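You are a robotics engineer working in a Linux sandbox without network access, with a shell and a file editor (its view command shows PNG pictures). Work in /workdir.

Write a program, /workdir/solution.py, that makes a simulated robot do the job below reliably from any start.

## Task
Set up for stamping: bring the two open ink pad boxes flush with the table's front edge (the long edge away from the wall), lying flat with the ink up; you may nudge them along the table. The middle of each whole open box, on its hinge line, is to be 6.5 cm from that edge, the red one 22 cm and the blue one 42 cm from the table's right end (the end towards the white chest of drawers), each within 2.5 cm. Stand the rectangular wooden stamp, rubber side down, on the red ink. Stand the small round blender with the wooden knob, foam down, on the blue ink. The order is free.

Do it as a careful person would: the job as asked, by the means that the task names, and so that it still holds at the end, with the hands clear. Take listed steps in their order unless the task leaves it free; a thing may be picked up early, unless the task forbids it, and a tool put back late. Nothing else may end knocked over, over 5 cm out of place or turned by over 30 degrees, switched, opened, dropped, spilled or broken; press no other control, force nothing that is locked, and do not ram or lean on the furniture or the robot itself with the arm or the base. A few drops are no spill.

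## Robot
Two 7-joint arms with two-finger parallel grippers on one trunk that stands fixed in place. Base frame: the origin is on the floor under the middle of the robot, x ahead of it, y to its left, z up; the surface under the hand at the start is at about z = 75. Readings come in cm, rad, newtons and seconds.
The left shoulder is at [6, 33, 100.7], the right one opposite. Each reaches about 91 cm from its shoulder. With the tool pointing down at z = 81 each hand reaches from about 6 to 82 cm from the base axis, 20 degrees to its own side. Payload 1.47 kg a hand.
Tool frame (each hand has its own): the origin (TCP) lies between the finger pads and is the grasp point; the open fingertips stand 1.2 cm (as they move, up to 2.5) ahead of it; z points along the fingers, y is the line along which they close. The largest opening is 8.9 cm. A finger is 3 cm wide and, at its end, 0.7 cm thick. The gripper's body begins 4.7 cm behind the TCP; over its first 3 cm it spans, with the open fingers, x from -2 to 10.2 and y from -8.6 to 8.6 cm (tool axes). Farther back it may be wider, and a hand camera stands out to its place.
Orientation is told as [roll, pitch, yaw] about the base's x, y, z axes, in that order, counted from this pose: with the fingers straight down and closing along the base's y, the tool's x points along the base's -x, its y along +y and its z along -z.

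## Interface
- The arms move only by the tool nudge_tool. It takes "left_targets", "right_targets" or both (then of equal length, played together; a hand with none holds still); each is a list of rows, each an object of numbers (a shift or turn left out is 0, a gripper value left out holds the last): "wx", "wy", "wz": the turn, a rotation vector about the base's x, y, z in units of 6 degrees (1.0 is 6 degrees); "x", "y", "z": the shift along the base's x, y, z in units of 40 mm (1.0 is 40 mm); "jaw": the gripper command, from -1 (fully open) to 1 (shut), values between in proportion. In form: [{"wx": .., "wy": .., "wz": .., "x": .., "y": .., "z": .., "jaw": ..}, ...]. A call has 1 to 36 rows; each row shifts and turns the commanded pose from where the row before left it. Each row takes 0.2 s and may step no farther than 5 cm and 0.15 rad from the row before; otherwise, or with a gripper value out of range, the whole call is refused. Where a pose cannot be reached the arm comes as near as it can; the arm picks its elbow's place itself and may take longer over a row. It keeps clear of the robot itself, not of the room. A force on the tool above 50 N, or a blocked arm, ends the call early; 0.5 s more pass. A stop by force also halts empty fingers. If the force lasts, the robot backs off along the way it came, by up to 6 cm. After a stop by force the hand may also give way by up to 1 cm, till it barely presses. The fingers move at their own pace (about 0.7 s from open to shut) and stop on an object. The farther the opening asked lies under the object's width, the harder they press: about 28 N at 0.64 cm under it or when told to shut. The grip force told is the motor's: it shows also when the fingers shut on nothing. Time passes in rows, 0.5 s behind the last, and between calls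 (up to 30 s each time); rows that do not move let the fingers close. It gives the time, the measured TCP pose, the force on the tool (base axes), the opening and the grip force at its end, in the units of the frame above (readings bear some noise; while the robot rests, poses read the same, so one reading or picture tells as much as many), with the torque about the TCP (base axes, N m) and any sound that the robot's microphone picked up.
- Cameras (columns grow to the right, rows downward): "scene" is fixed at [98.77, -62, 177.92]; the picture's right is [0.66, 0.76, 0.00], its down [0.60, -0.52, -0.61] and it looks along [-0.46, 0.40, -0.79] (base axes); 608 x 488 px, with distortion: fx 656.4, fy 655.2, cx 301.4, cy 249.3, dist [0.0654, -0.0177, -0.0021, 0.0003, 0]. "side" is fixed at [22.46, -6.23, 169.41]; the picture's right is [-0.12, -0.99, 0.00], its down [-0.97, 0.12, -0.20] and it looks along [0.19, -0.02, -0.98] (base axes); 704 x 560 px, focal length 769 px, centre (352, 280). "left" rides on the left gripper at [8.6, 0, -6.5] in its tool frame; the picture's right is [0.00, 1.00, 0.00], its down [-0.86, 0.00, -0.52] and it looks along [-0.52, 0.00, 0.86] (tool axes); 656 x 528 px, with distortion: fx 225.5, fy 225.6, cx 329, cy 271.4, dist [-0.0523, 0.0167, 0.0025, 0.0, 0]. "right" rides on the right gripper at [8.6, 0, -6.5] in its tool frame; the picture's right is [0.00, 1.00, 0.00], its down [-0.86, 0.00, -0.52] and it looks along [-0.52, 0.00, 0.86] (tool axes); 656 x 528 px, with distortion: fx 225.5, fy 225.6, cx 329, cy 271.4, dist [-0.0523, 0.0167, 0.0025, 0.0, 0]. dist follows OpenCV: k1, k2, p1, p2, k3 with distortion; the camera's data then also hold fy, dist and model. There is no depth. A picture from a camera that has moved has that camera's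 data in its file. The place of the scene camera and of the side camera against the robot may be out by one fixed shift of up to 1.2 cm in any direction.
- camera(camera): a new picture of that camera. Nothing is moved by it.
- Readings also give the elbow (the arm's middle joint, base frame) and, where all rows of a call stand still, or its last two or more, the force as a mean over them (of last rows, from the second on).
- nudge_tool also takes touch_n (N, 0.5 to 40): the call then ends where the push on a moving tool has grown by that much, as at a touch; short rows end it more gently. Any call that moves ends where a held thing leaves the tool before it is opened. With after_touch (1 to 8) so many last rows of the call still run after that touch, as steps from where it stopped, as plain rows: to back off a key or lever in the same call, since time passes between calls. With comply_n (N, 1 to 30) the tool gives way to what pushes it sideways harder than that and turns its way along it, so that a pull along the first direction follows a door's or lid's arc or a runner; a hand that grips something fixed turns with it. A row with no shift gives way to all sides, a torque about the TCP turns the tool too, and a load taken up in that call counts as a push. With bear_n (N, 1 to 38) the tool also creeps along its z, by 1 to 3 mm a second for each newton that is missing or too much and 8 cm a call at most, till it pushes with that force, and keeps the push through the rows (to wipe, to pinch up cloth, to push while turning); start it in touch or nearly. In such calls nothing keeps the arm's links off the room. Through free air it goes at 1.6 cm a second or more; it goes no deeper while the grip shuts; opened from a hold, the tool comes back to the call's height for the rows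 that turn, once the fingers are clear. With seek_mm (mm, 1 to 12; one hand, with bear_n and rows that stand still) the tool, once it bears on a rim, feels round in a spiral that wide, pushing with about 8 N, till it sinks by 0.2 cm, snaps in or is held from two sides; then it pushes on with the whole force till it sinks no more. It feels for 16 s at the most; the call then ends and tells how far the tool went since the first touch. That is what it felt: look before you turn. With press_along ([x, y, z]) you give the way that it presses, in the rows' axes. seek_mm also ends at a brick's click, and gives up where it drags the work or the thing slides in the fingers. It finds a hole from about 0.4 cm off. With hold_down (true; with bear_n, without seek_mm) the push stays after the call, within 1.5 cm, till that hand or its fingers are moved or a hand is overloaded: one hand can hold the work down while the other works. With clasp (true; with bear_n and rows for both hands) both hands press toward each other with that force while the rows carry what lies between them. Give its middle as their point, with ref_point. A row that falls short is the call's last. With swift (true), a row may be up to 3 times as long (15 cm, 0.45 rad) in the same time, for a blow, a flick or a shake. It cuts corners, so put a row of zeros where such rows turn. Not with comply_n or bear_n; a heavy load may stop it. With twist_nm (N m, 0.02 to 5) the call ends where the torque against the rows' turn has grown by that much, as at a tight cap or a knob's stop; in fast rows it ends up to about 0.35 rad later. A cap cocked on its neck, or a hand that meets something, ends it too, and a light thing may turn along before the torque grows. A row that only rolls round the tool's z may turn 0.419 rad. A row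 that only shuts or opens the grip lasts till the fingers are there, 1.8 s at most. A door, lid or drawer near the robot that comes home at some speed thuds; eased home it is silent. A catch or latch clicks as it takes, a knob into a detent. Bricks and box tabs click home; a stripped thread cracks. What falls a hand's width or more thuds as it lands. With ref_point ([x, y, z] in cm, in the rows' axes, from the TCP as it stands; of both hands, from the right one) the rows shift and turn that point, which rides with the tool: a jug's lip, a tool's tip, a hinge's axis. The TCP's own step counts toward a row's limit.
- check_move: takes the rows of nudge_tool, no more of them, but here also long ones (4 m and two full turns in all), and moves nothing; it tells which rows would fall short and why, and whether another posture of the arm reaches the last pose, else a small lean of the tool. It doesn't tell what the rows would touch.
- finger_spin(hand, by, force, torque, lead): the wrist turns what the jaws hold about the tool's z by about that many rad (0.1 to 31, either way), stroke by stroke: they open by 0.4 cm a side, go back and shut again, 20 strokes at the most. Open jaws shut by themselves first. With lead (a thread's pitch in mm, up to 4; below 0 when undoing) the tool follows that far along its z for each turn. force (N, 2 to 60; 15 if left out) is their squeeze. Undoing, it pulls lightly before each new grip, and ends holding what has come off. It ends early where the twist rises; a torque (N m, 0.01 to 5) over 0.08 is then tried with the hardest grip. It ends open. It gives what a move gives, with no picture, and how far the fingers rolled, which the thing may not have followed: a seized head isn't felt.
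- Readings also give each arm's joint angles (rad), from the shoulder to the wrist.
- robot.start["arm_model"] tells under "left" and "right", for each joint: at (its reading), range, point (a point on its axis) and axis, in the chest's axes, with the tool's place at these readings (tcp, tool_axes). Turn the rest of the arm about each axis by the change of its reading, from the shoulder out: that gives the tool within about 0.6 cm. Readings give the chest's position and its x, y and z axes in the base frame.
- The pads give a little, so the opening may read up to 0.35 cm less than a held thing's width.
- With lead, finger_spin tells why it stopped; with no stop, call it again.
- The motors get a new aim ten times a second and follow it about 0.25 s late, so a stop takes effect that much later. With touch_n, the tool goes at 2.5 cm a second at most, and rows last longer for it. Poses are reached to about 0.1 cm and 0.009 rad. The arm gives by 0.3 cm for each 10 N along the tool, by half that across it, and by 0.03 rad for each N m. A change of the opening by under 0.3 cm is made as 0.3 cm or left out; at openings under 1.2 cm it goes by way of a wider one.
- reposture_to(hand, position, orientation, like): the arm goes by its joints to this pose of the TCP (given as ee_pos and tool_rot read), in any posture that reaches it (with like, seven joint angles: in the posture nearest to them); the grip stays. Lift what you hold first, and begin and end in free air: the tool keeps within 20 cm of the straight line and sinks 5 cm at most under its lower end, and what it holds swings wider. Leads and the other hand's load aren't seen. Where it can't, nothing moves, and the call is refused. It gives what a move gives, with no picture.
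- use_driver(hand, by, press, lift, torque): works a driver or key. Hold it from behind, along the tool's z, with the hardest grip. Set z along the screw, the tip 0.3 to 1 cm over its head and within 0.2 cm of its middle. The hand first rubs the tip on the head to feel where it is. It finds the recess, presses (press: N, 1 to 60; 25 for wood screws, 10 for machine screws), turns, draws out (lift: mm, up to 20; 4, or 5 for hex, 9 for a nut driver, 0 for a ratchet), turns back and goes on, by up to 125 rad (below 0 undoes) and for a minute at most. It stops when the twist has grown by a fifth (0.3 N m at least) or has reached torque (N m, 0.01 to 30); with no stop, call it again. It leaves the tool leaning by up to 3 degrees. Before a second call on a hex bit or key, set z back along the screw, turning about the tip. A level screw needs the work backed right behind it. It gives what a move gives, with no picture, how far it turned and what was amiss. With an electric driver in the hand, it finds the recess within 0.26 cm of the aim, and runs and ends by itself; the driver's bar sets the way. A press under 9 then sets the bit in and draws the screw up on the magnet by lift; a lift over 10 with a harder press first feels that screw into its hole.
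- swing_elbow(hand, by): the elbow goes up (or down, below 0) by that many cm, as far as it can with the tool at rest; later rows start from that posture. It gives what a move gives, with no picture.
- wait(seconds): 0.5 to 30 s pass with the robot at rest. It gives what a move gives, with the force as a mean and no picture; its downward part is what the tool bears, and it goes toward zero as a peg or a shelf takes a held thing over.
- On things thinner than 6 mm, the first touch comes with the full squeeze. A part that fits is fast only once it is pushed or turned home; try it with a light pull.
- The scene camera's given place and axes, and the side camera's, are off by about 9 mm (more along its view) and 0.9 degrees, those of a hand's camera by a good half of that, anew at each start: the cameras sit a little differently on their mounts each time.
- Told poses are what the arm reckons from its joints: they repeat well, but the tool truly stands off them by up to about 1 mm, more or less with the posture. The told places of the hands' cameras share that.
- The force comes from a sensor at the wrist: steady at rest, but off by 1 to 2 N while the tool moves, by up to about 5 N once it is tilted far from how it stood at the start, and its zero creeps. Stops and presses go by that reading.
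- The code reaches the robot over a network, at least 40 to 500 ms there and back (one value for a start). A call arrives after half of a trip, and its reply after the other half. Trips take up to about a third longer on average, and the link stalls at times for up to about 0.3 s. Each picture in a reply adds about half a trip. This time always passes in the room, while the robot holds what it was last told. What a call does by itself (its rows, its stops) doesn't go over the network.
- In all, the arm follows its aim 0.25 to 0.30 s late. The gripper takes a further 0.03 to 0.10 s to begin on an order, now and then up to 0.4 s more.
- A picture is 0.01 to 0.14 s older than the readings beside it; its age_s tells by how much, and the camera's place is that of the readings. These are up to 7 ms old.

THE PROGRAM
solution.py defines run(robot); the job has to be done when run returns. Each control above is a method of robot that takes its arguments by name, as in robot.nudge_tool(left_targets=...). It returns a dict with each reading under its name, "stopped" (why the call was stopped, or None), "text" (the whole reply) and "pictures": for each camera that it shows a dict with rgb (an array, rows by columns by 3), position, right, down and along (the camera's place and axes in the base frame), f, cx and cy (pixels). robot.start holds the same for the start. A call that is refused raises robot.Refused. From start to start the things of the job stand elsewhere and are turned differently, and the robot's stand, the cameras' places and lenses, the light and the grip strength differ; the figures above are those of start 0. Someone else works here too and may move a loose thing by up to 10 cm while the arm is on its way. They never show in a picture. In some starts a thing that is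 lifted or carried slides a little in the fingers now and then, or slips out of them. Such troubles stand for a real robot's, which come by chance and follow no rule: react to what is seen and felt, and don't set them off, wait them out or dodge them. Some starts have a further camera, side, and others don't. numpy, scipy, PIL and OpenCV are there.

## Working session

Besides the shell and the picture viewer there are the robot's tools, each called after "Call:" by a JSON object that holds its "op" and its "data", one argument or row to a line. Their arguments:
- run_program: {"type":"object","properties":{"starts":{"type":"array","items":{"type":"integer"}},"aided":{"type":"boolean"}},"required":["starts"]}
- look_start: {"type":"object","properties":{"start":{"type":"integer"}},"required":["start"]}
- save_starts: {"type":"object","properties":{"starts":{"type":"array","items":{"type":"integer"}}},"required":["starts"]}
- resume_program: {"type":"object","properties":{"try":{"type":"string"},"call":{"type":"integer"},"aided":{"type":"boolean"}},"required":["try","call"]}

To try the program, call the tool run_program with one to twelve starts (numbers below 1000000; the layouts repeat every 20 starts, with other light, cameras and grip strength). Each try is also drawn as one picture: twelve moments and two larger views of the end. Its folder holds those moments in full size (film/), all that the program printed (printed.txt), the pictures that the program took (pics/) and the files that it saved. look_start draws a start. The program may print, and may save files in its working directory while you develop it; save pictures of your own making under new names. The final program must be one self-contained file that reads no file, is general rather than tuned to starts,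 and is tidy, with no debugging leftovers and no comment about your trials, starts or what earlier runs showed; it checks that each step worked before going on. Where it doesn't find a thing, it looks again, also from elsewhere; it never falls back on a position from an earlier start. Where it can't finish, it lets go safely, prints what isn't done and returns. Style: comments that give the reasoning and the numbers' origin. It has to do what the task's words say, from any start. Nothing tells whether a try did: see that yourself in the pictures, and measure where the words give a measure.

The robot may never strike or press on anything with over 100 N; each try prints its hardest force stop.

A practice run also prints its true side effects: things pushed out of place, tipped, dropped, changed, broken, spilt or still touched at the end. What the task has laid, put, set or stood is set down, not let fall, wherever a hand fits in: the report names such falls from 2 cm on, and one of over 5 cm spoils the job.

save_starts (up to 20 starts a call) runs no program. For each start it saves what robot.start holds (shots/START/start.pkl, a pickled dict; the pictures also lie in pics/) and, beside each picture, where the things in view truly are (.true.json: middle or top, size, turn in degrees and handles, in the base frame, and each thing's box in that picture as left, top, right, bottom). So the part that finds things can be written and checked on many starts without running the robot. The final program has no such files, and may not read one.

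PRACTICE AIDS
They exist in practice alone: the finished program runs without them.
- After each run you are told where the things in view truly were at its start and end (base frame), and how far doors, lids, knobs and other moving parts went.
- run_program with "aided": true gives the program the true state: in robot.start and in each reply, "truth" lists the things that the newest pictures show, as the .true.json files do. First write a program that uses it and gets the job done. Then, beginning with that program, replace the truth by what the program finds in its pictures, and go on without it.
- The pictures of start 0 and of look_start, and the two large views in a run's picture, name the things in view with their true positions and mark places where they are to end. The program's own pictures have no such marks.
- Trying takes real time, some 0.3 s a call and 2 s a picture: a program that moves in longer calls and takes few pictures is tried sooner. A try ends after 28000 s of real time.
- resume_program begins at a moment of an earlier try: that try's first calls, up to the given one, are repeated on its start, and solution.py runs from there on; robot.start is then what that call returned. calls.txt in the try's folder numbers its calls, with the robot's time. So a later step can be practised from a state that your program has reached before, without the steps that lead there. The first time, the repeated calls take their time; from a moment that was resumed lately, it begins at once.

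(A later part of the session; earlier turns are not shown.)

View /workdir/v/scene0.jpg

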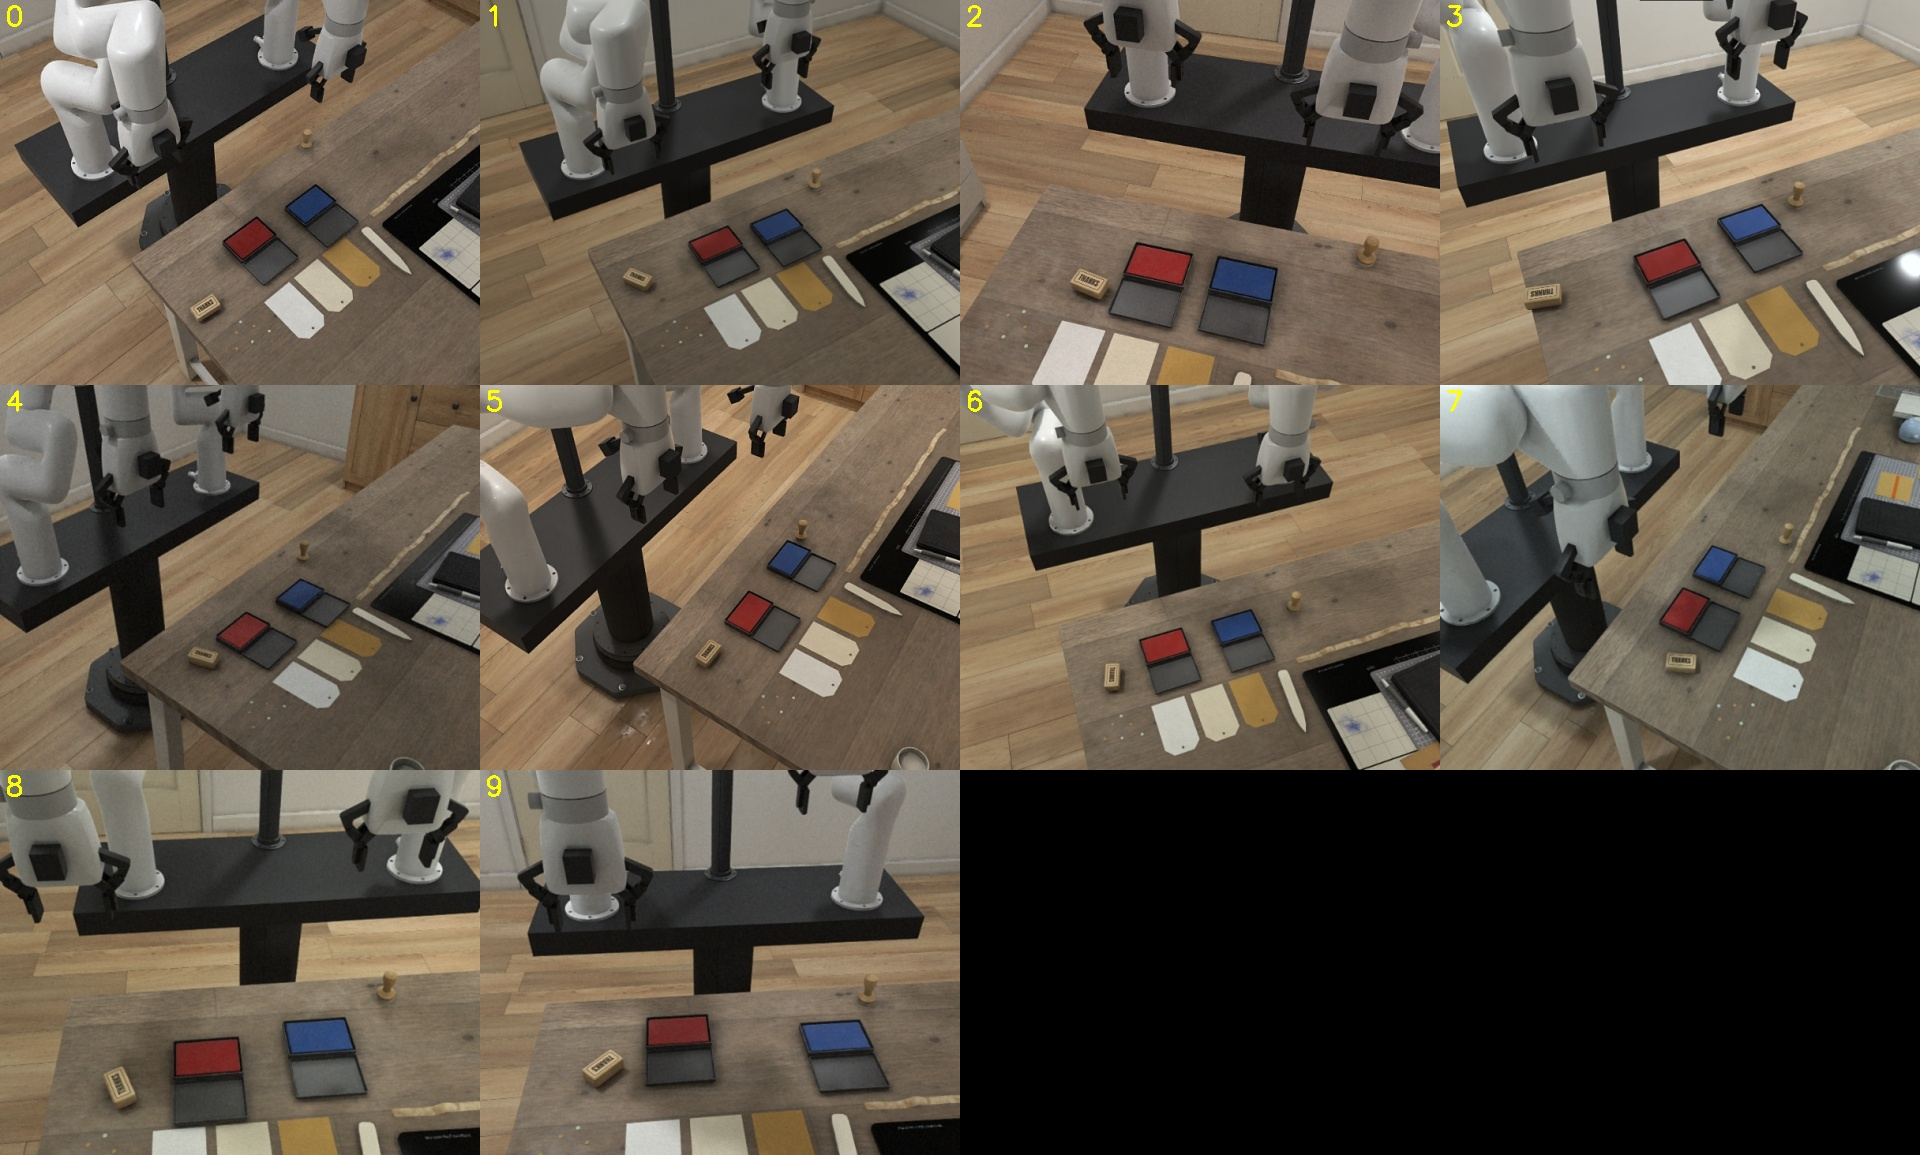

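View /workdir/v/right0.jpg

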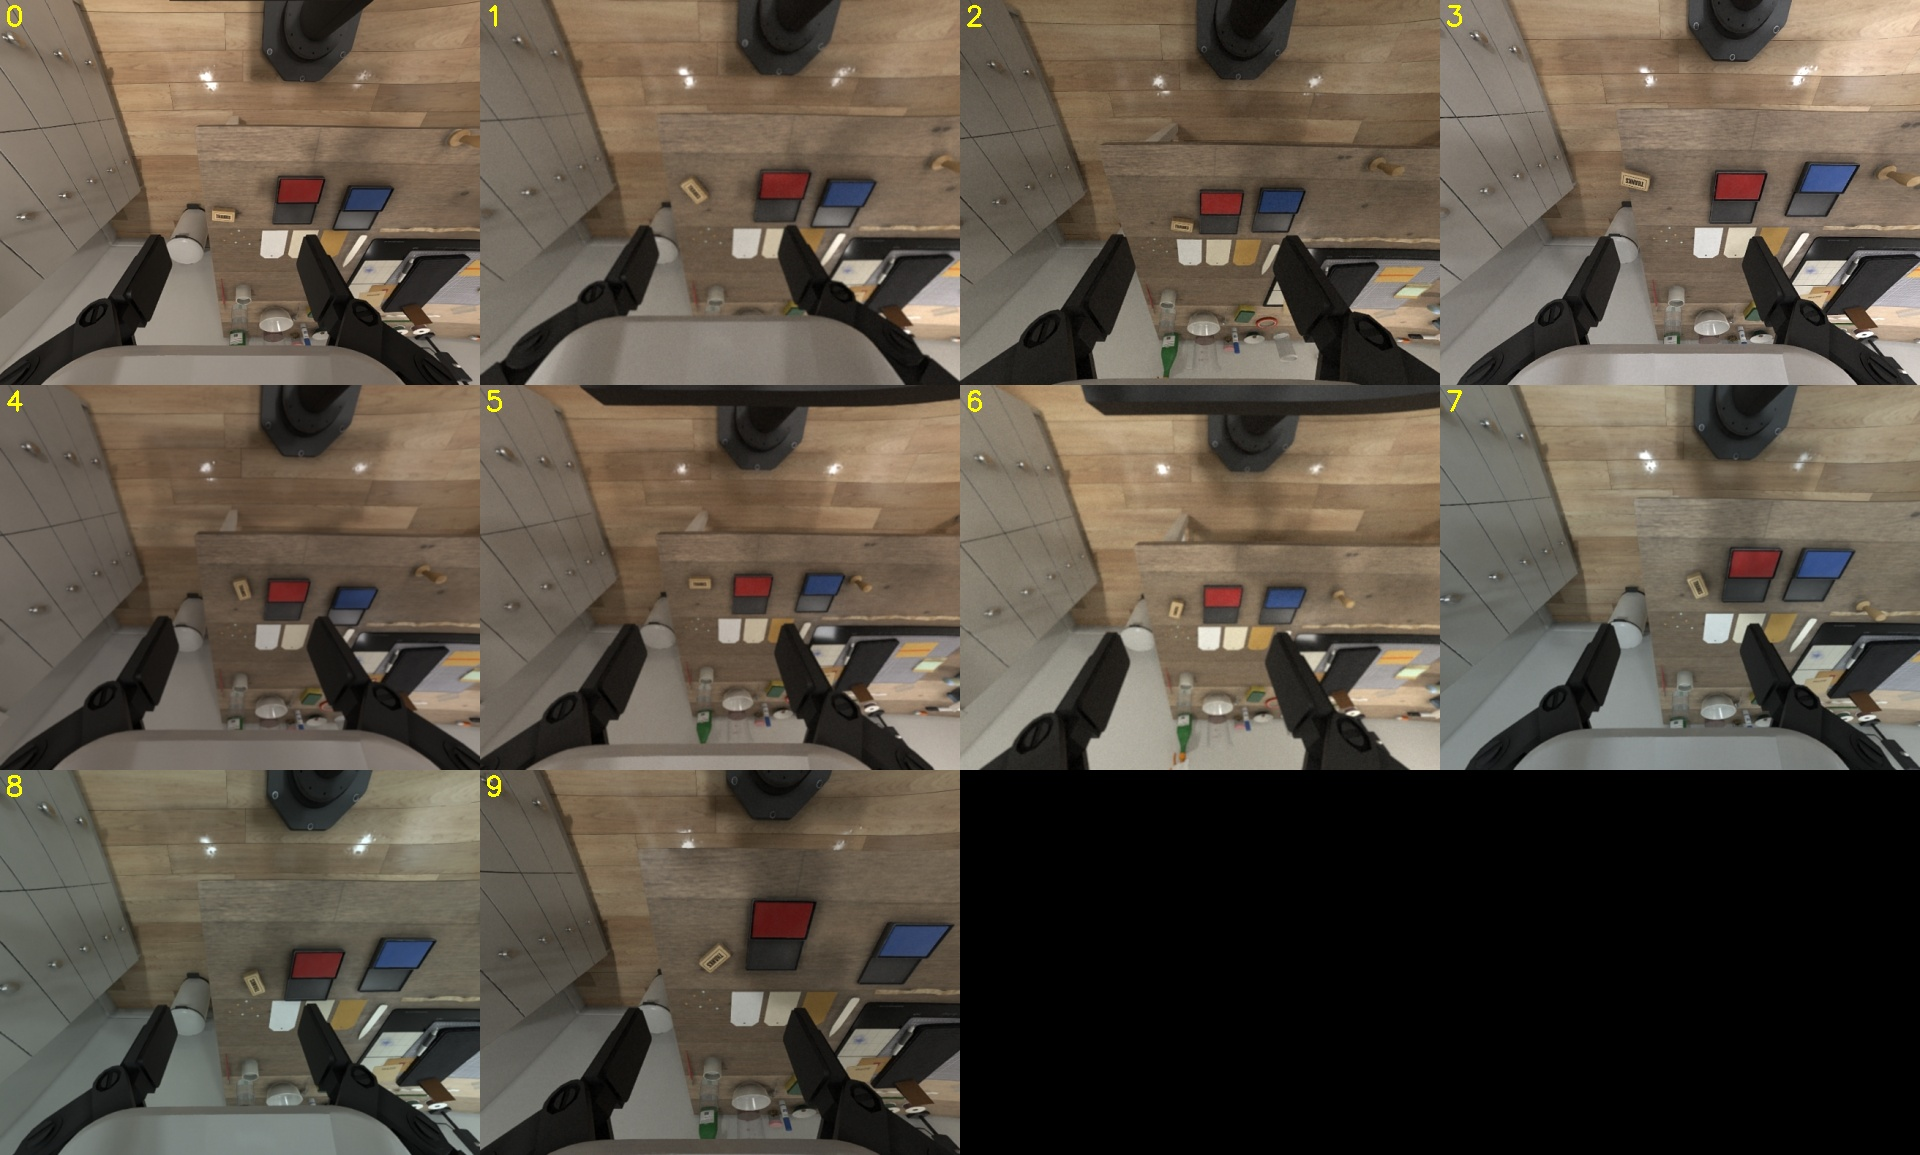

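View /workdir/v/left1.jpg

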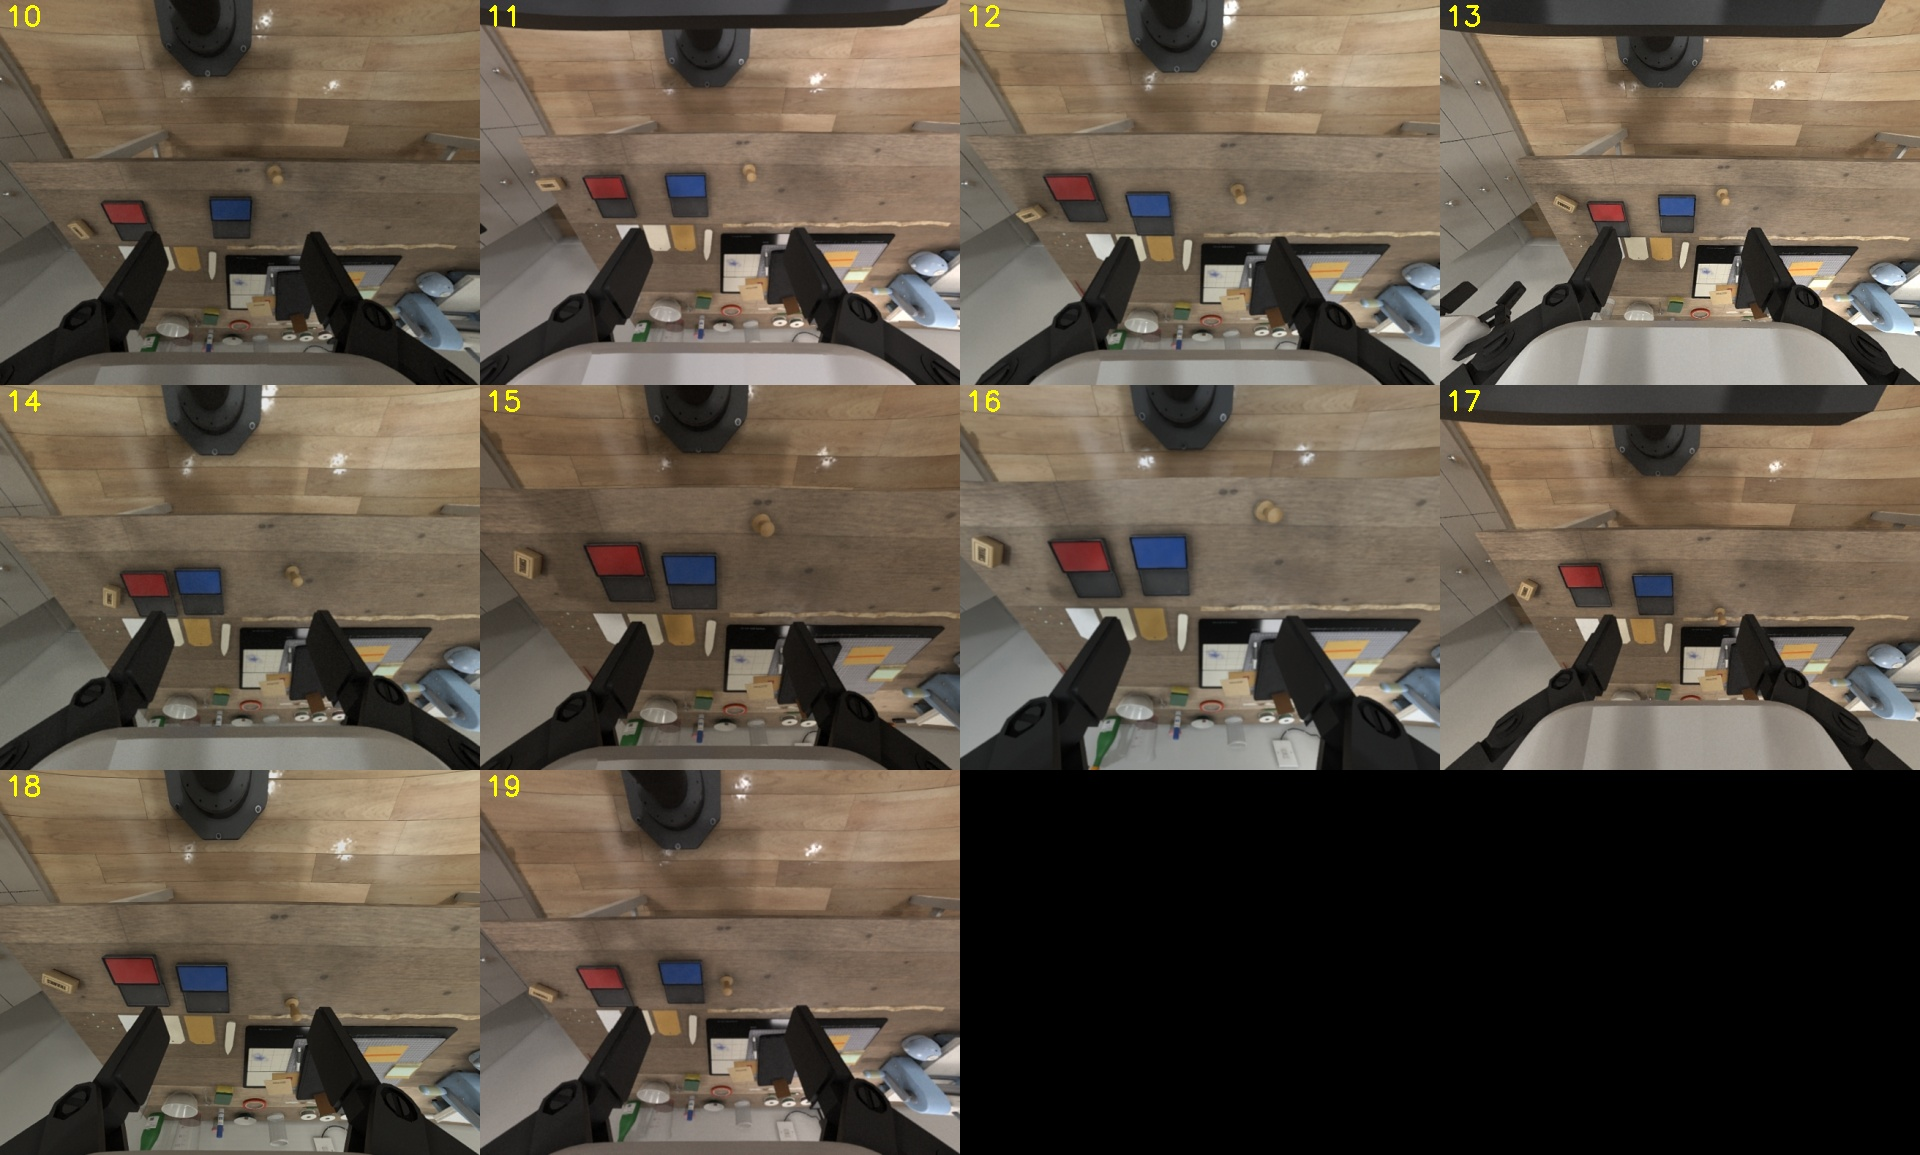

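```bash
cd /workdir; python3 -c "
import cv2,numpy as np,json
def crop(s,cam,name,idx=0,pad=12,sz=460):
    im=cv2.imread(f'shots/{s}/pics/000_{cam}.png')
    t=[t for t in json.load(open(f'shots/{s}/pics/000_{cam}.true.json'))['things'] if t['name']==name][idx]
    l,tp,r,b=t['box']; c=((l+r)//2,(tp+b)//2); h=max(r-l,b-tp)//2+pad
    p=cv2.getRectSubPix(im,(2*h,2*h),c)
    return cv2.resize(p,(sz,sz),interpolation=cv2.INTER_CUBIC)
a=[crop(2,'scene','ink pad',0),crop(8,'scene','ink pad',0),crop(5,'scene','ink pad',1)]
b=[crop(2,'scene','foam ink blender'),crop(8,'scene','foam ink blender'),crop(3,'scene','foam ink blender')]
c=[crop(2,'scene','wooden block stamp'),crop(9,'scene','wooden block stamp'),crop(3,'scene','wooden block stamp')]
cv2.imwrite('v/z.jpg',np.vstack([np.hstack(x) for x in (a,b,c)]))
"
python3 - <<'E'
import pickle,numpy as np
np.set_printoptions(precision=3,suppress=True)
for s in range(20):
    st=pickle.load(open(f'/workdir/shots/{s}/start.pkl','rb'))
    p=st['pictures']['right']; q=st['pictures']['left']; sc=st['pictures']['scene']; sd=st['pictures']['side']
    print(s,p['rgb'].shape,p['f'],p.get('dist'),p.get('model'),p['position']-st['right_ee_pos'],p['along'],'|',q['position']-st['left_ee_pos'],'|',sc['position'],sc['f'],sc['rgb'].shape,sd['position'],sd['f'])
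E
```

```text
0 (528, 656, 3) 225.5 [-0.052  0.017  0.003  0.     0.   ] radial [-8.66 -0.09  6.46] [ 0.517  0.001 -0.856] | [-8.62 -0.03  6.45] | [ 98.77 -62.   177.92] 656.4 (488, 608, 3) [ 22.46  -6.23 169.41] 769.3
1 (528, 656, 3) 225.5 [-0.052  0.017  0.003  0.     0.   ] radial [-8.66 -0.07  6.45] [ 0.517 -0.002 -0.856] | [-8.63 -0.02  6.47] | [120.73 -54.23 164.21] 656.4 (488, 608, 3) [ 58.4   -4.51 170.42] 769.3
2 (528, 656, 3) 225.5 [-0.052  0.017  0.003  0.     0.   ] radial [-8.56  0.04  6.42] [ 0.518  0.001 -0.855] | [-8.61  0.01  6.48] | [102.84   2.68 149.85] 640.4 (488, 608, 3) [ 57.15 -38.92 167.37] 646.6
3 (528, 656, 3) 225.5 [-0.052  0.017  0.003  0.     0.   ] radial [-8.53  0.05  6.46] [ 0.52  -0.    -0.854] | [-8.62  0.02  6.47] | [104.2  -35.36 138.59] 556.8 (488, 608, 3) [ 61.94  -5.36 169.7 ] 769.3
4 (528, 656, 3) 225.5 [-0.052  0.017  0.003  0.     0.   ] radial [-8.68 -0.1   6.48] [ 0.516  0.001 -0.856] | [-8.62 -0.03  6.48] | [113.9  -86.57 152.99] 656.4 (488, 608, 3) [ 67.79 -19.04 170.12] 603.4
5 (528, 656, 3) 225.5 [-0.052  0.017  0.003  0.     0.   ] radial [-8.58 -0.02  6.43] [ 0.519 -0.003 -0.855] | [-8.6  -0.01  6.47] | [ 89.78 -77.52 174.31] 656.4 (488, 608, 3) [ 50.23  12.66 173.37] 769.3
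6 (528, 656, 3) 225.5 [-0.052  0.017  0.003  0.     0.   ] radial [-8.52  0.03  6.46] [ 0.518 -0.001 -0.855] | [-8.62  0.02  6.49] | [118.83 -33.55 180.98] 656.4 (488, 608, 3) [ 53.75 -20.76 173.18] 603.7
7 (528, 656, 3) 225.5 [-0.052  0.017  0.003  0.     0.   ] radial [-8.53 -0.05  6.46] [ 0.516 -0.002 -0.856] | [-8.6   0.01  6.48] | [ 70.32 -59.74 144.31] 496.2 (488, 608, 3) [ 57.42   1.18 170.81] 623.7
8 (528, 656, 3) 225.5 [-0.052  0.017  0.003  0.     0.   ] radial [-8.53 -0.02  6.47] [ 0.517  0.002 -0.856] | [-8.61  0.03  6.46] | [107.4  -18.51 144.63] 649.2 (488, 608, 3) [ 53.52 -16.58 171.76] 628.6
9 (528, 656, 3) 225.5 [-0.052  0.017  0.003  0.     0.   ] radial [-8.59  0.05  6.46] [ 0.518 -0.002 -0.855] | [-8.63  0.01  6.42] | [114.92 -14.76 136.43] 639.6 (488, 608, 3) [ 68.98  12.96 169.63] 769.3
10 (528, 656, 3) 225.5 [-0.052  0.017  0.003  0.     0.   ] radial [-8.56 -0.09  6.43] [ 0.519 -0.001 -0.855] | [-8.59 -0.03  6.46] | [103.99  16.59 150.76] 641.8 (488, 608, 3) [ 53.57 -13.14 173.3 ] 549.8
11 (528, 656, 3) 225.5 [-0.052  0.017  0.003  0.     0.   ] radial [-8.55  0.06  6.42] [ 0.517  0.001 -0.856] | [-8.61  0.03  6.5 ] | [102.98 -37.09 138.83] 560.9 (488, 608, 3) [ 76.75 -30.52 201.95] 769.3
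12 (528, 656, 3) 225.5 [-0.052  0.017  0.003  0.     0.   ] radial [-8.66 -0.08  6.45] [ 0.518 -0.001 -0.856] | [-8.61 -0.05  6.48] | [ 79.84 -43.52 154.32] 489.7 (488, 608, 3) [ 56.96  13.12 168.84] 680.3
13 (528, 656, 3) 225.5 [-0.052  0.017  0.003  0.     0.   ] radial [-8.69 -0.08  6.46] [ 0.518  0.001 -0.856] | [-8.66  0.03  6.45] | [108.11   3.12 146.63] 656.4 (488, 608, 3) [ 43.94 -10.73 173.7 ] 769.3
14 (528, 656, 3) 225.5 [-0.052  0.017  0.003  0.     0.   ] radial [-8.64 -0.06  6.43] [ 0.517 -0.    -0.856] | [-8.59  0.02  6.49] | [110.66 -12.38 141.46] 656.4 (488, 608, 3) [ 52.97 -28.95 169.14] 641.1
15 (528, 656, 3) 225.5 [-0.052  0.017  0.003  0.     0.   ] radial [-8.58 -0.05  6.44] [ 0.515  0.001 -0.857] | [-8.59  0.    6.49] | [ 77.91 -41.42 154.26] 496.6 (488, 608, 3) [  9.83 -12.61 166.43] 769.3
16 (528, 656, 3) 225.5 [-0.052  0.017  0.003  0.     0.   ] radial [-8.67 -0.08  6.46] [ 0.519 -0.001 -0.855] | [-8.65 -0.01  6.46] | [ 88.73   2.81 156.92] 656.4 (488, 608, 3) [ 14.19   2.36 168.63] 769.3
17 (528, 656, 3) 225.5 [-0.052  0.017  0.003  0.     0.   ] radial [-8.6   0.12  6.44] [ 0.517  0.001 -0.856] | [-8.45  0.03  6.18] | [101.15  -6.45 149.42] 648.1 (488, 608, 3) [ 54.86  25.18 168.57] 679.8
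18 (528, 656, 3) 225.5 [-0.052  0.017  0.003  0.     0.   ] radial [-8.69  0.11  6.44] [ 0.517  0.001 -0.856] | [-8.64 -0.02  6.46] | [ 98.56  -6.72 154.14] 656.4 (488, 608, 3) [ 55.79 -33.66 204.27] 769.3
19 (528, 656, 3) 225.5 [-0.052  0.017  0.003  0.     0.   ] radial [-8.7  -0.02  6.42] [ 0.519 -0.001 -0.855] | [-8.64 -0.03  6.52] | [103.2  -21.62 144.72] 563.7 (488, 608, 3) [ 53.54  24.54 167.85] 741.7
```

View /workdir/v/z.jpg

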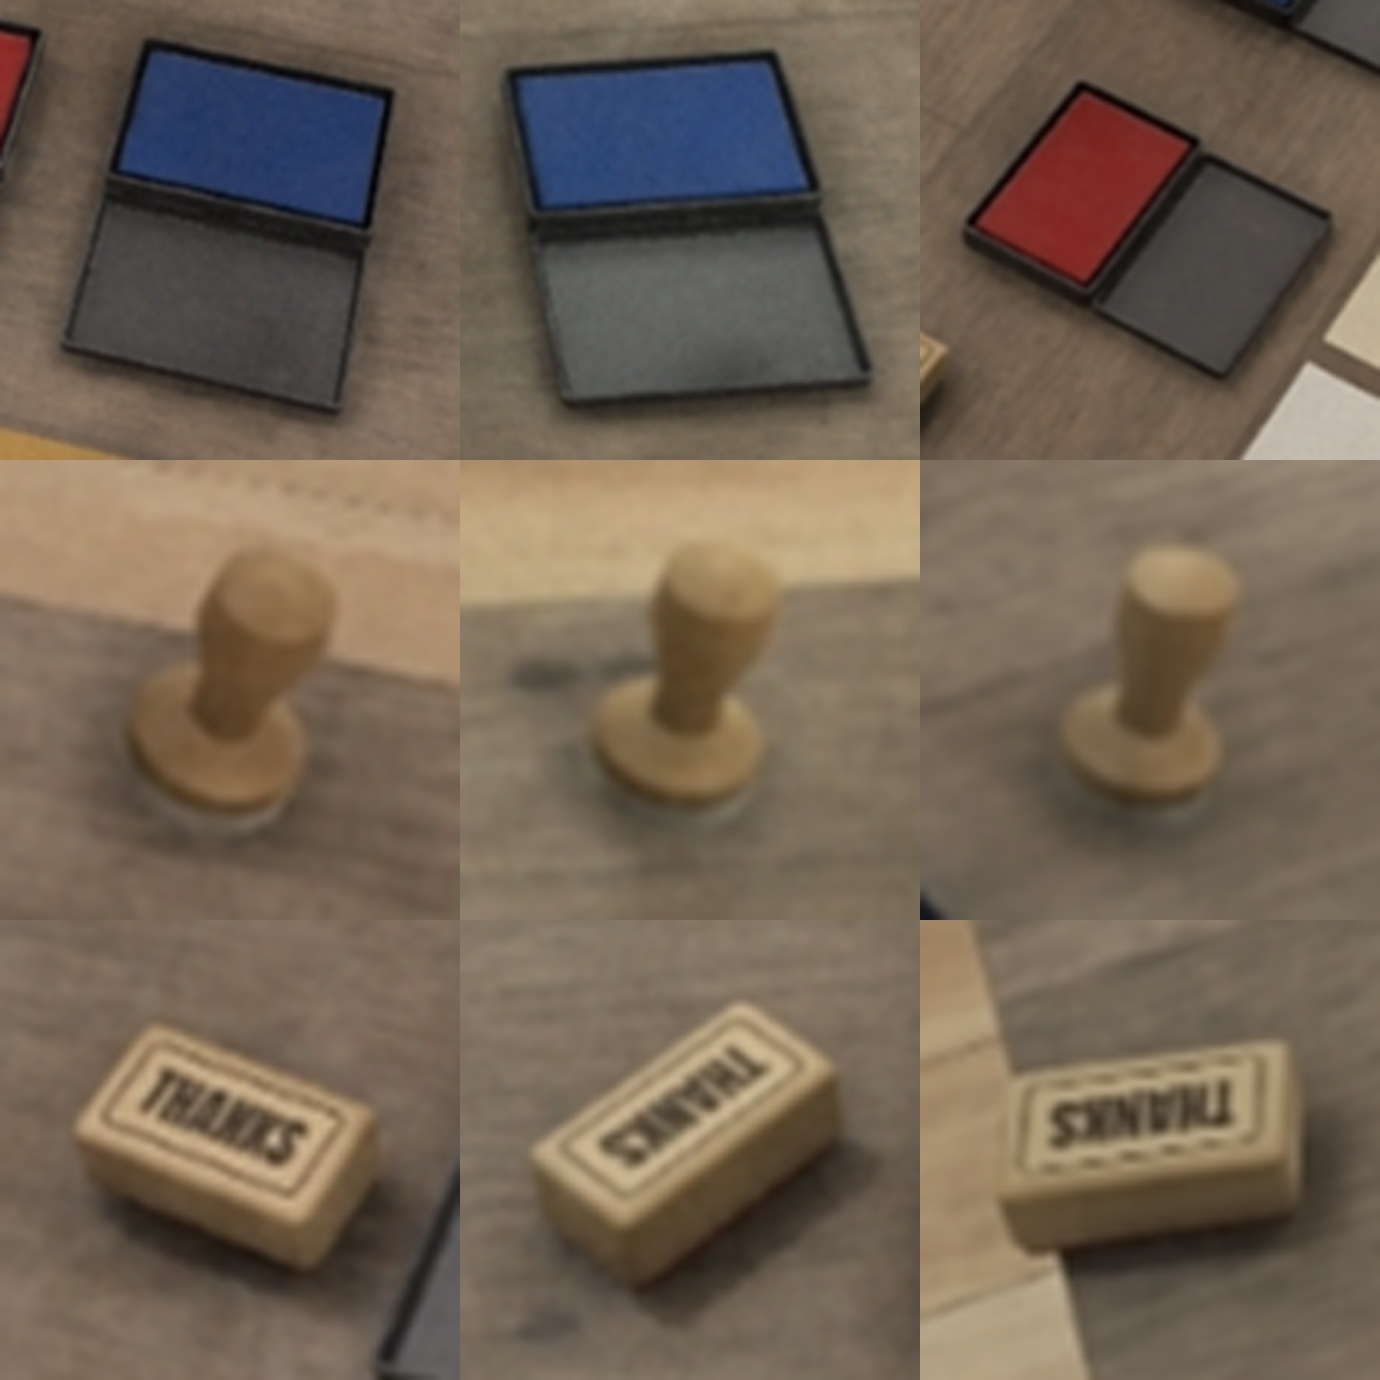

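```bash
cd /workdir; python3 - <<'E'
import pickle,numpy as np,cv2,json
np.set_printoptions(precision=3,suppress=True)
for s in range(20):
    st=pickle.load(open(f'/workdir/shots/{s}/start.pkl','rb'))
    print(s,st['left_joint angles'],st['right_joint angles'])
def proj(p,P):
    d=P-p['position']; x=d@p['right']; y=d@p['down']; z=d@p['along']
    x=x/z;y=y/z
    k=p.get('dist',np.zeros(5)); r2=x*x+y*y
    g=1+k[0]*r2+k[1]*r2**2+k[4]*r2**3
    xd=x*g+2*k[2]*x*y+k[3]*(r2+2*x*x); yd=y*g+k[2]*(r2+2*y*y)+2*k[3]*x*y
    return p['f']*xd+p['cx'],p.get('fy',p['f'])*yd+p['cy']
out=[]
for s in (0,4):
    st=pickle.load(open(f'/workdir/shots/{s}/start.pkl','rb'))
    row=[]
    for c in ('scene','side','left','right'):
        X,Y=np.meshgrid(np.arange(85,25,-.2),np.arange(40,-55,-.2),indexing='ij')
        u,v=proj(st['pictures'][c],np.stack([X,Y,X*0+75],-1))
        im=cv2.remap(st['pictures'][c]['rgb'],u.astype('f4'),v.astype('f4'),cv2.INTER_LINEAR)[...,::-1].copy()
        ex=37 if s==0 else 47
        for y in range(-40,40,10): cv2.circle(im,(int((40-y)*5),int((85-ex)*5)),2,(0,255,0),-1)
        for x in range(ex,85,10): cv2.circle(im,(int((40+43)*5),int((85-x)*5)),2,(0,255,0),-1)
        row.append(im)
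    out.append(np.vstack([np.hstack(row[:2]),np.hstack(row[2:])]))
cv2.imwrite('v/z.jpg',np.vstack(out))
E
```

```text
0 [0.478, -0.077, 0.051, 1.984, 0.003, 1.232, -2.613] [-1.056, -0.665, 0.77, 2.215, 0.447, 1.454, 2.681]
1 [0.702, -0.26, -0.047, 2.051, -0.012, 1.353, -2.485] [-1.14, -0.674, 0.934, 2.218, 0.534, 1.395, 2.71]
2 [0.473, -0.098, 0.04, 2.019, 0.003, 1.22, -2.63] [1.412, -0.548, -0.824, 2.103, -0.396, 1.44, -2.421]
3 [0.48, -0.079, 0.054, 1.89, 0.003, 1.328, -2.609] [1.59, -0.463, -1.22, 2.009, -0.445, 1.325, -2.618]
4 [0.695, -0.229, -0.028, 2.03, -0.007, 1.342, -2.471] [-1.237, -0.588, 0.963, 2.033, 0.475, 1.484, 2.731]
5 [0.703, -0.192, -0.225, 2.054, -0.044, 1.274, -2.648] [1.381, -0.628, -0.761, 2.033, -0.419, 1.59, -2.421]
6 [0.574, -0.103, -0.054, 1.936, -0.005, 1.307, -2.618] [1.283, -0.782, -0.702, 2.155, -0.473, 1.628, -2.428]
7 [1.436, -0.302, -0.85, 1.981, -0.23, 1.37, -2.485] [1.176, -0.55, -0.881, 2.196, -0.428, 1.34, -2.663]
8 [0.482, -0.075, 0.052, 1.948, 0.003, 1.269, -2.609] [1.372, -0.51, -1.218, 2.059, -0.494, 1.306, -2.803]
9 [1.061, -0.379, -0.379, 2.026, -0.14, 1.47, -2.421] [-1.241, 0.422, 1.599, 1.911, -0.443, 1.272, -2.642]
10 [0.695, -0.255, -0.246, 2.051, -0.063, 1.339, -2.669] [1.466, -0.468, -0.873, 2.082, -0.361, 1.384, -2.423]
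11 [0.696, -0.213, -0.023, 1.897, -0.005, 1.459, -2.468] [1.23, -0.62, -0.967, 2.231, -0.515, 1.33, -2.644]
12 [0.717, -0.134, -0.204, 1.972, -0.028, 1.3, -2.62] [1.407, -0.538, -1.234, 2.098, -0.529, 1.281, -2.752]
13 [1.061, -0.36, -0.372, 2.019, -0.133, 1.457, -2.421] [-0.899, 0.73, 1.473, 1.618, -0.731, 1.471, -2.512]
14 [0.716, -0.14, -0.206, 1.99, -0.03, 1.288, -2.623] [1.63, -0.855, -1.038, 2.117, -0.707, 1.555, -2.337]
15 [0.475, -0.077, 0.051, 2.03, 0.005, 1.187, -2.62] [1.342, -0.452, -1.094, 2.143, -0.419, 1.246, -2.705]
16 [0.501, -0.031, 0.061, 1.943, 0.002, 1.23, -2.58] [1.454, -0.41, -1.258, 2.065, -0.414, 1.237, -2.779]
17 [1.063, -0.374, -0.386, 2.094, -0.14, 1.398, -2.416] [1.408, -0.588, -0.782, 2.009, -0.401, 1.574, -2.423]
18 [0.473, -0.082, 0.047, 2.046, 0.003, 1.18, -2.623] [1.386, -0.576, -0.794, 2.086, -0.4, 1.489, -2.428]
19 [0.651, -0.401, -0.278, 2.168, -0.11, 1.361, -2.724] [1.44, -0.421, -0.86, 2.077, -0.323, 1.358, -2.445]
```

View /workdir/v/z.jpg

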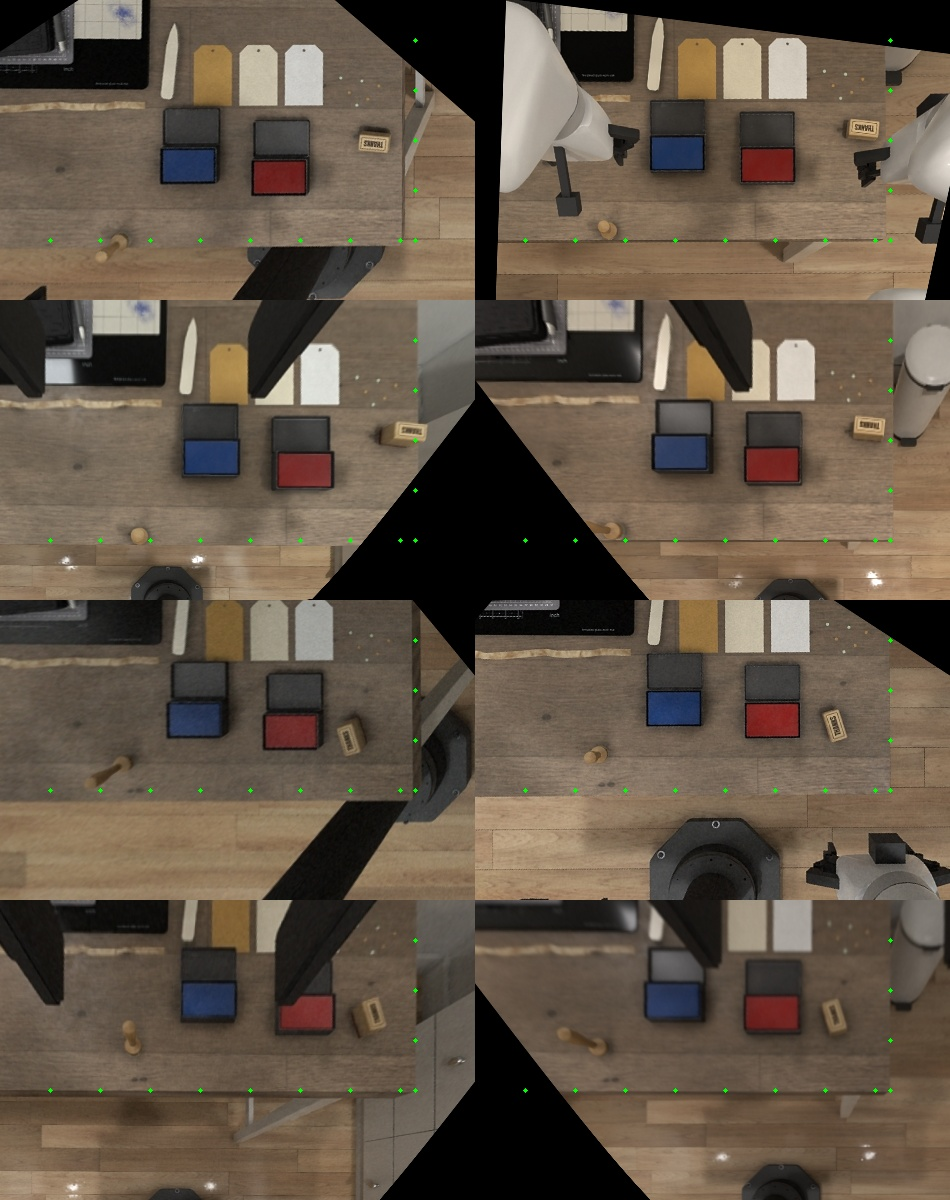

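```bash
cd /workdir; cat > solution.py <<'E'
import numpy as np, pickle, time
from scipy.spatial.transform import Rotation as Rot
R0=np.diag([-1.,1,-1])
def run(robot):
    st=dict(robot.start); log=[]
    T={}
    for t in st['truth']: print(t)
    things=st['truth']
    def get(n): return [t for t in things if t['name']==n][0]
    red=np.array(get('ink red')['top']); blue=np.array(get('ink blue')['top'])
    bl=np.array(get('foam ink blender')['centre']); sp=np.array(get('wooden block stamp')['centre'])
    def upd(r,tag):
        print('--',tag,r.get('stopped'),list(r.get('pictures',{})),r.get('time_s'))
        st.update({k:v for k,v in r.items() if k!='pictures'})
    def pose(h): return np.array(st[h+'_ee_pos']),Rot.from_euler('xyz',st[h+'_tool_rot'])
    def rows(h,p,rpy):
        p0,r0=pose(h); rv=(Rot.from_euler('xyz',rpy)*r0.inv()).as_rotvec(); d=np.array(p)-p0
        n=int(max(1,np.ceil(np.linalg.norm(d)/4),np.ceil(np.linalg.norm(rv)/.14)))
        return [dict(zip(('x','y','z','wx','wy','wz'),map(float,np.r_[d/n/4,np.degrees(rv)/n/6])))]*n
    def go(h,p,rpy,**k):
        rw=rows(h,p,rpy)
        r=robot.nudge_tool(**{h+'_targets':rw},**k); upd(r,'go'); print(h,st[h+'_ee_pos'],st[h+'_tool_rot'],st[h+'_joint angles'],np.round(p,2))
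        return r
    def shot(h,tag):
        r=robot.camera(camera=h); upd(r,'cam')
        log.append(dict(tag=tag,hand=h,pic=r['pictures'][h],pos=st[h+'_ee_pos'],rot=st[h+'_tool_rot'],w=st[h+'_gripper_width']))
        return r
    c=robot.check_move(right_targets=[dict(x=20.),dict(wz=-15.)]); print('CHECK',c)
    c=robot.check_move(right_targets=[dict(x=1.)]); print('CHECK',c)
    r=robot.reposture_to(hand='left',position=[45,30,102],orientation=[0,0,np.pi/2],like=[0.1,-0.1,0,2,0,1.25,-1.5]); upd(r,'rep'); print(r['text'])
    r=robot.reposture_to(hand='right',position=[48,-25,100],orientation=[0,0,-np.pi/2],like=[0.2,-0.1,0,2,0,1.25,-1.4]); upd(r,'rep'); print(r['text'])
    r=shot('right','a'); print(r['text'], list(r))
    r=go('right',[red[0],red[1]-5,92],[0,0,-np.pi/2]); print(r['text'],list(r)); shot('right','b')
    go('right',[red[0],red[1],92],[0,0,-np.pi+.01]); shot('right','c')
    go('right',[red[0],red[1]+3,90],[0,0,-1.5*np.pi]); shot('right','d')
    go('right',[red[0],red[1],80],[0,0,-1.5*np.pi]); shot('right','e')
    go('right',[red[0],red[1],80],[0,0,-np.pi]); shot('right','f')
    go('right',[red[0],red[1],80],[0,0,-np.pi/2]); shot('right','g')
    go('right',[red[0],red[1],90],[0,0,-np.pi/2])
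    go('right',[sp[0],sp[1],82],[0,0,-np.pi/2]); shot('right','h')
    go('right',[40,-35,100],[0,0,-np.pi/2]); shot('right','i')
    shot('left','j')
    go('left',[bl[0],bl[1],90],[0,0,np.pi/2]); shot('left','k')
    go('left',[bl[0],bl[1],86],[0,0,np.pi]); shot('left','l')
    go('left',[bl[0],bl[1],80.5],[0,0,np.pi]); shot('left','m')
    go('left',[bl[0],bl[1],92],[0,0,np.pi]);
    go('left',[blue[0],blue[1],92],[0,0,np.pi/2]); shot('left','n')
    pickle.dump(log,open('log.pkl','wb'))
E
```

```text
(no output)
```

Call:
{"op": "run_program", "data": {
  "starts": [0],
  "aided": true
}}

```text
start 0: the program ran to its end; ended at 49 s after 32 calls; force stops 0; side effects: none; picture: runs/002_start0/film.png
truly, at the start (base frame, cm): ink pad middle [57.4, -1.6, 75.8], turned -90.0 degrees; right end of the table top [50.0, -10.0, 75.0], turned -90.0 degrees; ink pad middle [55.0, -19.3, 75.8], turned -90.0 degrees; wooden block stamp middle [58.2, -37.9, 76.2], turned 84.0 degrees; ink red top [51.4, -19.3, 76.4], turned -90.0 degrees; foam ink blender middle [38.7, 12.0, 78.0], turned 127.0 degrees; ink blue top [53.8, -1.6, 76.4], turned -90.0 degrees; bone folder middle [74.0, 2.5, 75.3], turned -6.0 degrees; kraft gift tag middle [71.0, -5.5, 75.0], turned -90.0 degrees; white gift tag middle [71.0, -23.5, 75.0], turned -90.0 degrees; cream gift tag middle [71.0, -14.5, 75.0], turned -90.0 degrees
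truly, at the end (base frame, cm): ink pad middle [57.4, -1.6, 75.8], turned -90.0 degrees; right end of the table top [50.0, -10.0, 75.0], turned -90.0 degrees; ink pad middle [55.0, -19.3, 75.8], turned -90.0 degrees; wooden block stamp middle [58.2, -37.9, 76.2], turned 84.0 degrees; ink red top [51.4, -19.3, 76.4], turned -90.0 degrees; foam ink blender middle [38.7, 12.0, 78.0], turned 127.0 degrees; ink blue top [53.8, -1.6, 76.4], turned -90.0 degrees; kraft gift tag middle [71.0, -5.5, 75.0], turned -90.0 degrees; bone folder middle [74.0, 2.5, 75.3], turned -6.0 degrees; cream gift tag middle [71.0, -14.5, 75.0], turned -90.0 degrees; white gift tag middle [71.0, -23.5, 75.0], turned -90.0 degrees; craft pick middle [81.9, 23.8, 76.4], turned -171.0 degrees
que', 'left_gripper_width', 'left_gripper_force', 'left_joint angles', 'left_elbow', 'right_ee_pos', 'right_tool_rot', 'right_ft_force', 'right_ft_torque', 'right_gripper_width', 'right_gripper_force', 'right_joint angles', 'right_elbow', "right joints allow a turn about the tool's z of", 'chest position', 'chest axes', 'truth', 'pictures']
-- cam None ['right'] None
-- go None [] 14.3
right [51.43, -19.32, 92.07] [0.0, -0.002, -3.13] [0.195, 0.066, 0.099, 2.101, -0.009, 0.976, 0.286] [ 51.4 -19.3  92. ]
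-- cam None ['right'] None
-- go None [] 18.0
right [51.38, -16.34, 90.0] [0.005, 0.005, 1.567] [0.295, 0.126, 0.059, 2.089, -0.012, 0.934, 1.936] [ 51.4 -16.3  90. ]
-- cam None ['right'] None
-- go None [] 20.1
right [51.42, -19.34, 79.95] [-0.005, 0.004, 1.573] [0.342, 0.278, -0.049, 2.224, 0.014, 0.637, 1.854] [ 51.4 -19.3  80. ]
-- cam None ['right'] None
-- go None [] 23.7
right [51.42, -19.35, 80.02] [-0.002, -0.004, -3.142] [0.119, 0.283, 0.175, 2.218, -0.075, 0.648, 0.346] [ 51.4 -19.3  80. ]
-- cam None ['right'] None
-- go None [] 27.4
right [51.41, -19.31, 80.02] [0.004, -0.002, -1.571] [-0.105, 0.3, 0.401, 2.22, -0.197, 0.651, -1.134] [ 51.4 -19.3  80. ]
-- cam None ['right'] None
-- go None [] 29.6
right [51.35, -19.36, 90.01] [-0.002, 0.004, -1.572] [-0.143, 0.099, 0.443, 2.135, -0.049, 0.918, -1.243] [ 51.4 -19.3  90. ]
-- go None [] 31.6
right [58.31, -37.84, 81.97] [0.0, 0.0, -1.569] [-0.339, 0.389, 0.262, 2.0, -0.141, 0.77, -1.567] [ 58.2 -37.9  82. ]
-- cam None ['right'] None
-- go None [] 34.4
right [39.89, -35.0, 99.94] [0.005, -0.004, -1.569] [-0.375, -0.49, 0.271, 2.393, 0.131, 1.222, -1.752] [ 40 -35 100]
-- cam None ['right'] None
-- cam None ['left'] None
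-- go None [] 37.5
left [38.67, 12.02, 90.01] [-0.007, -0.003, 1.569] [0.3, -0.192, 0.269, 2.445, 0.058, 0.878, -1.045] [38.7 12.  90. ]
-- cam None ['left'] None
-- go None [] 41.3
left [38.68, 12.02, 85.99] [0.005, 0.002, -3.136] [0.171, -0.115, 0.398, 2.498, 0.07, 0.749, 0.522] [38.7 12.  86. ]
-- cam None ['left'] None
-- go None [] 43.0
left [38.73, 12.01, 80.54] [0.002, -0.005, 3.137] [0.164, 0.038, 0.403, 2.532, -0.019, 0.578, 0.578] [38.7 12.  80.5]
-- cam None ['left'] None
-- go None [] 44.9
left [38.67, 12.0, 92.03] [-0.002, 0.007, -3.138] [0.176, -0.234, 0.382, 2.412, 0.101, 0.944, 0.494] [38.7 12.  92. ]
-- go None [] 48.1
left [53.78, -1.65, 92.0] [0.004, -0.003, 1.569] [0.255, 0.487, 0.466, 1.578, -0.236, 1.138, -0.798] [53.8 -1.6 92. ]
-- cam None ['left'] None
```

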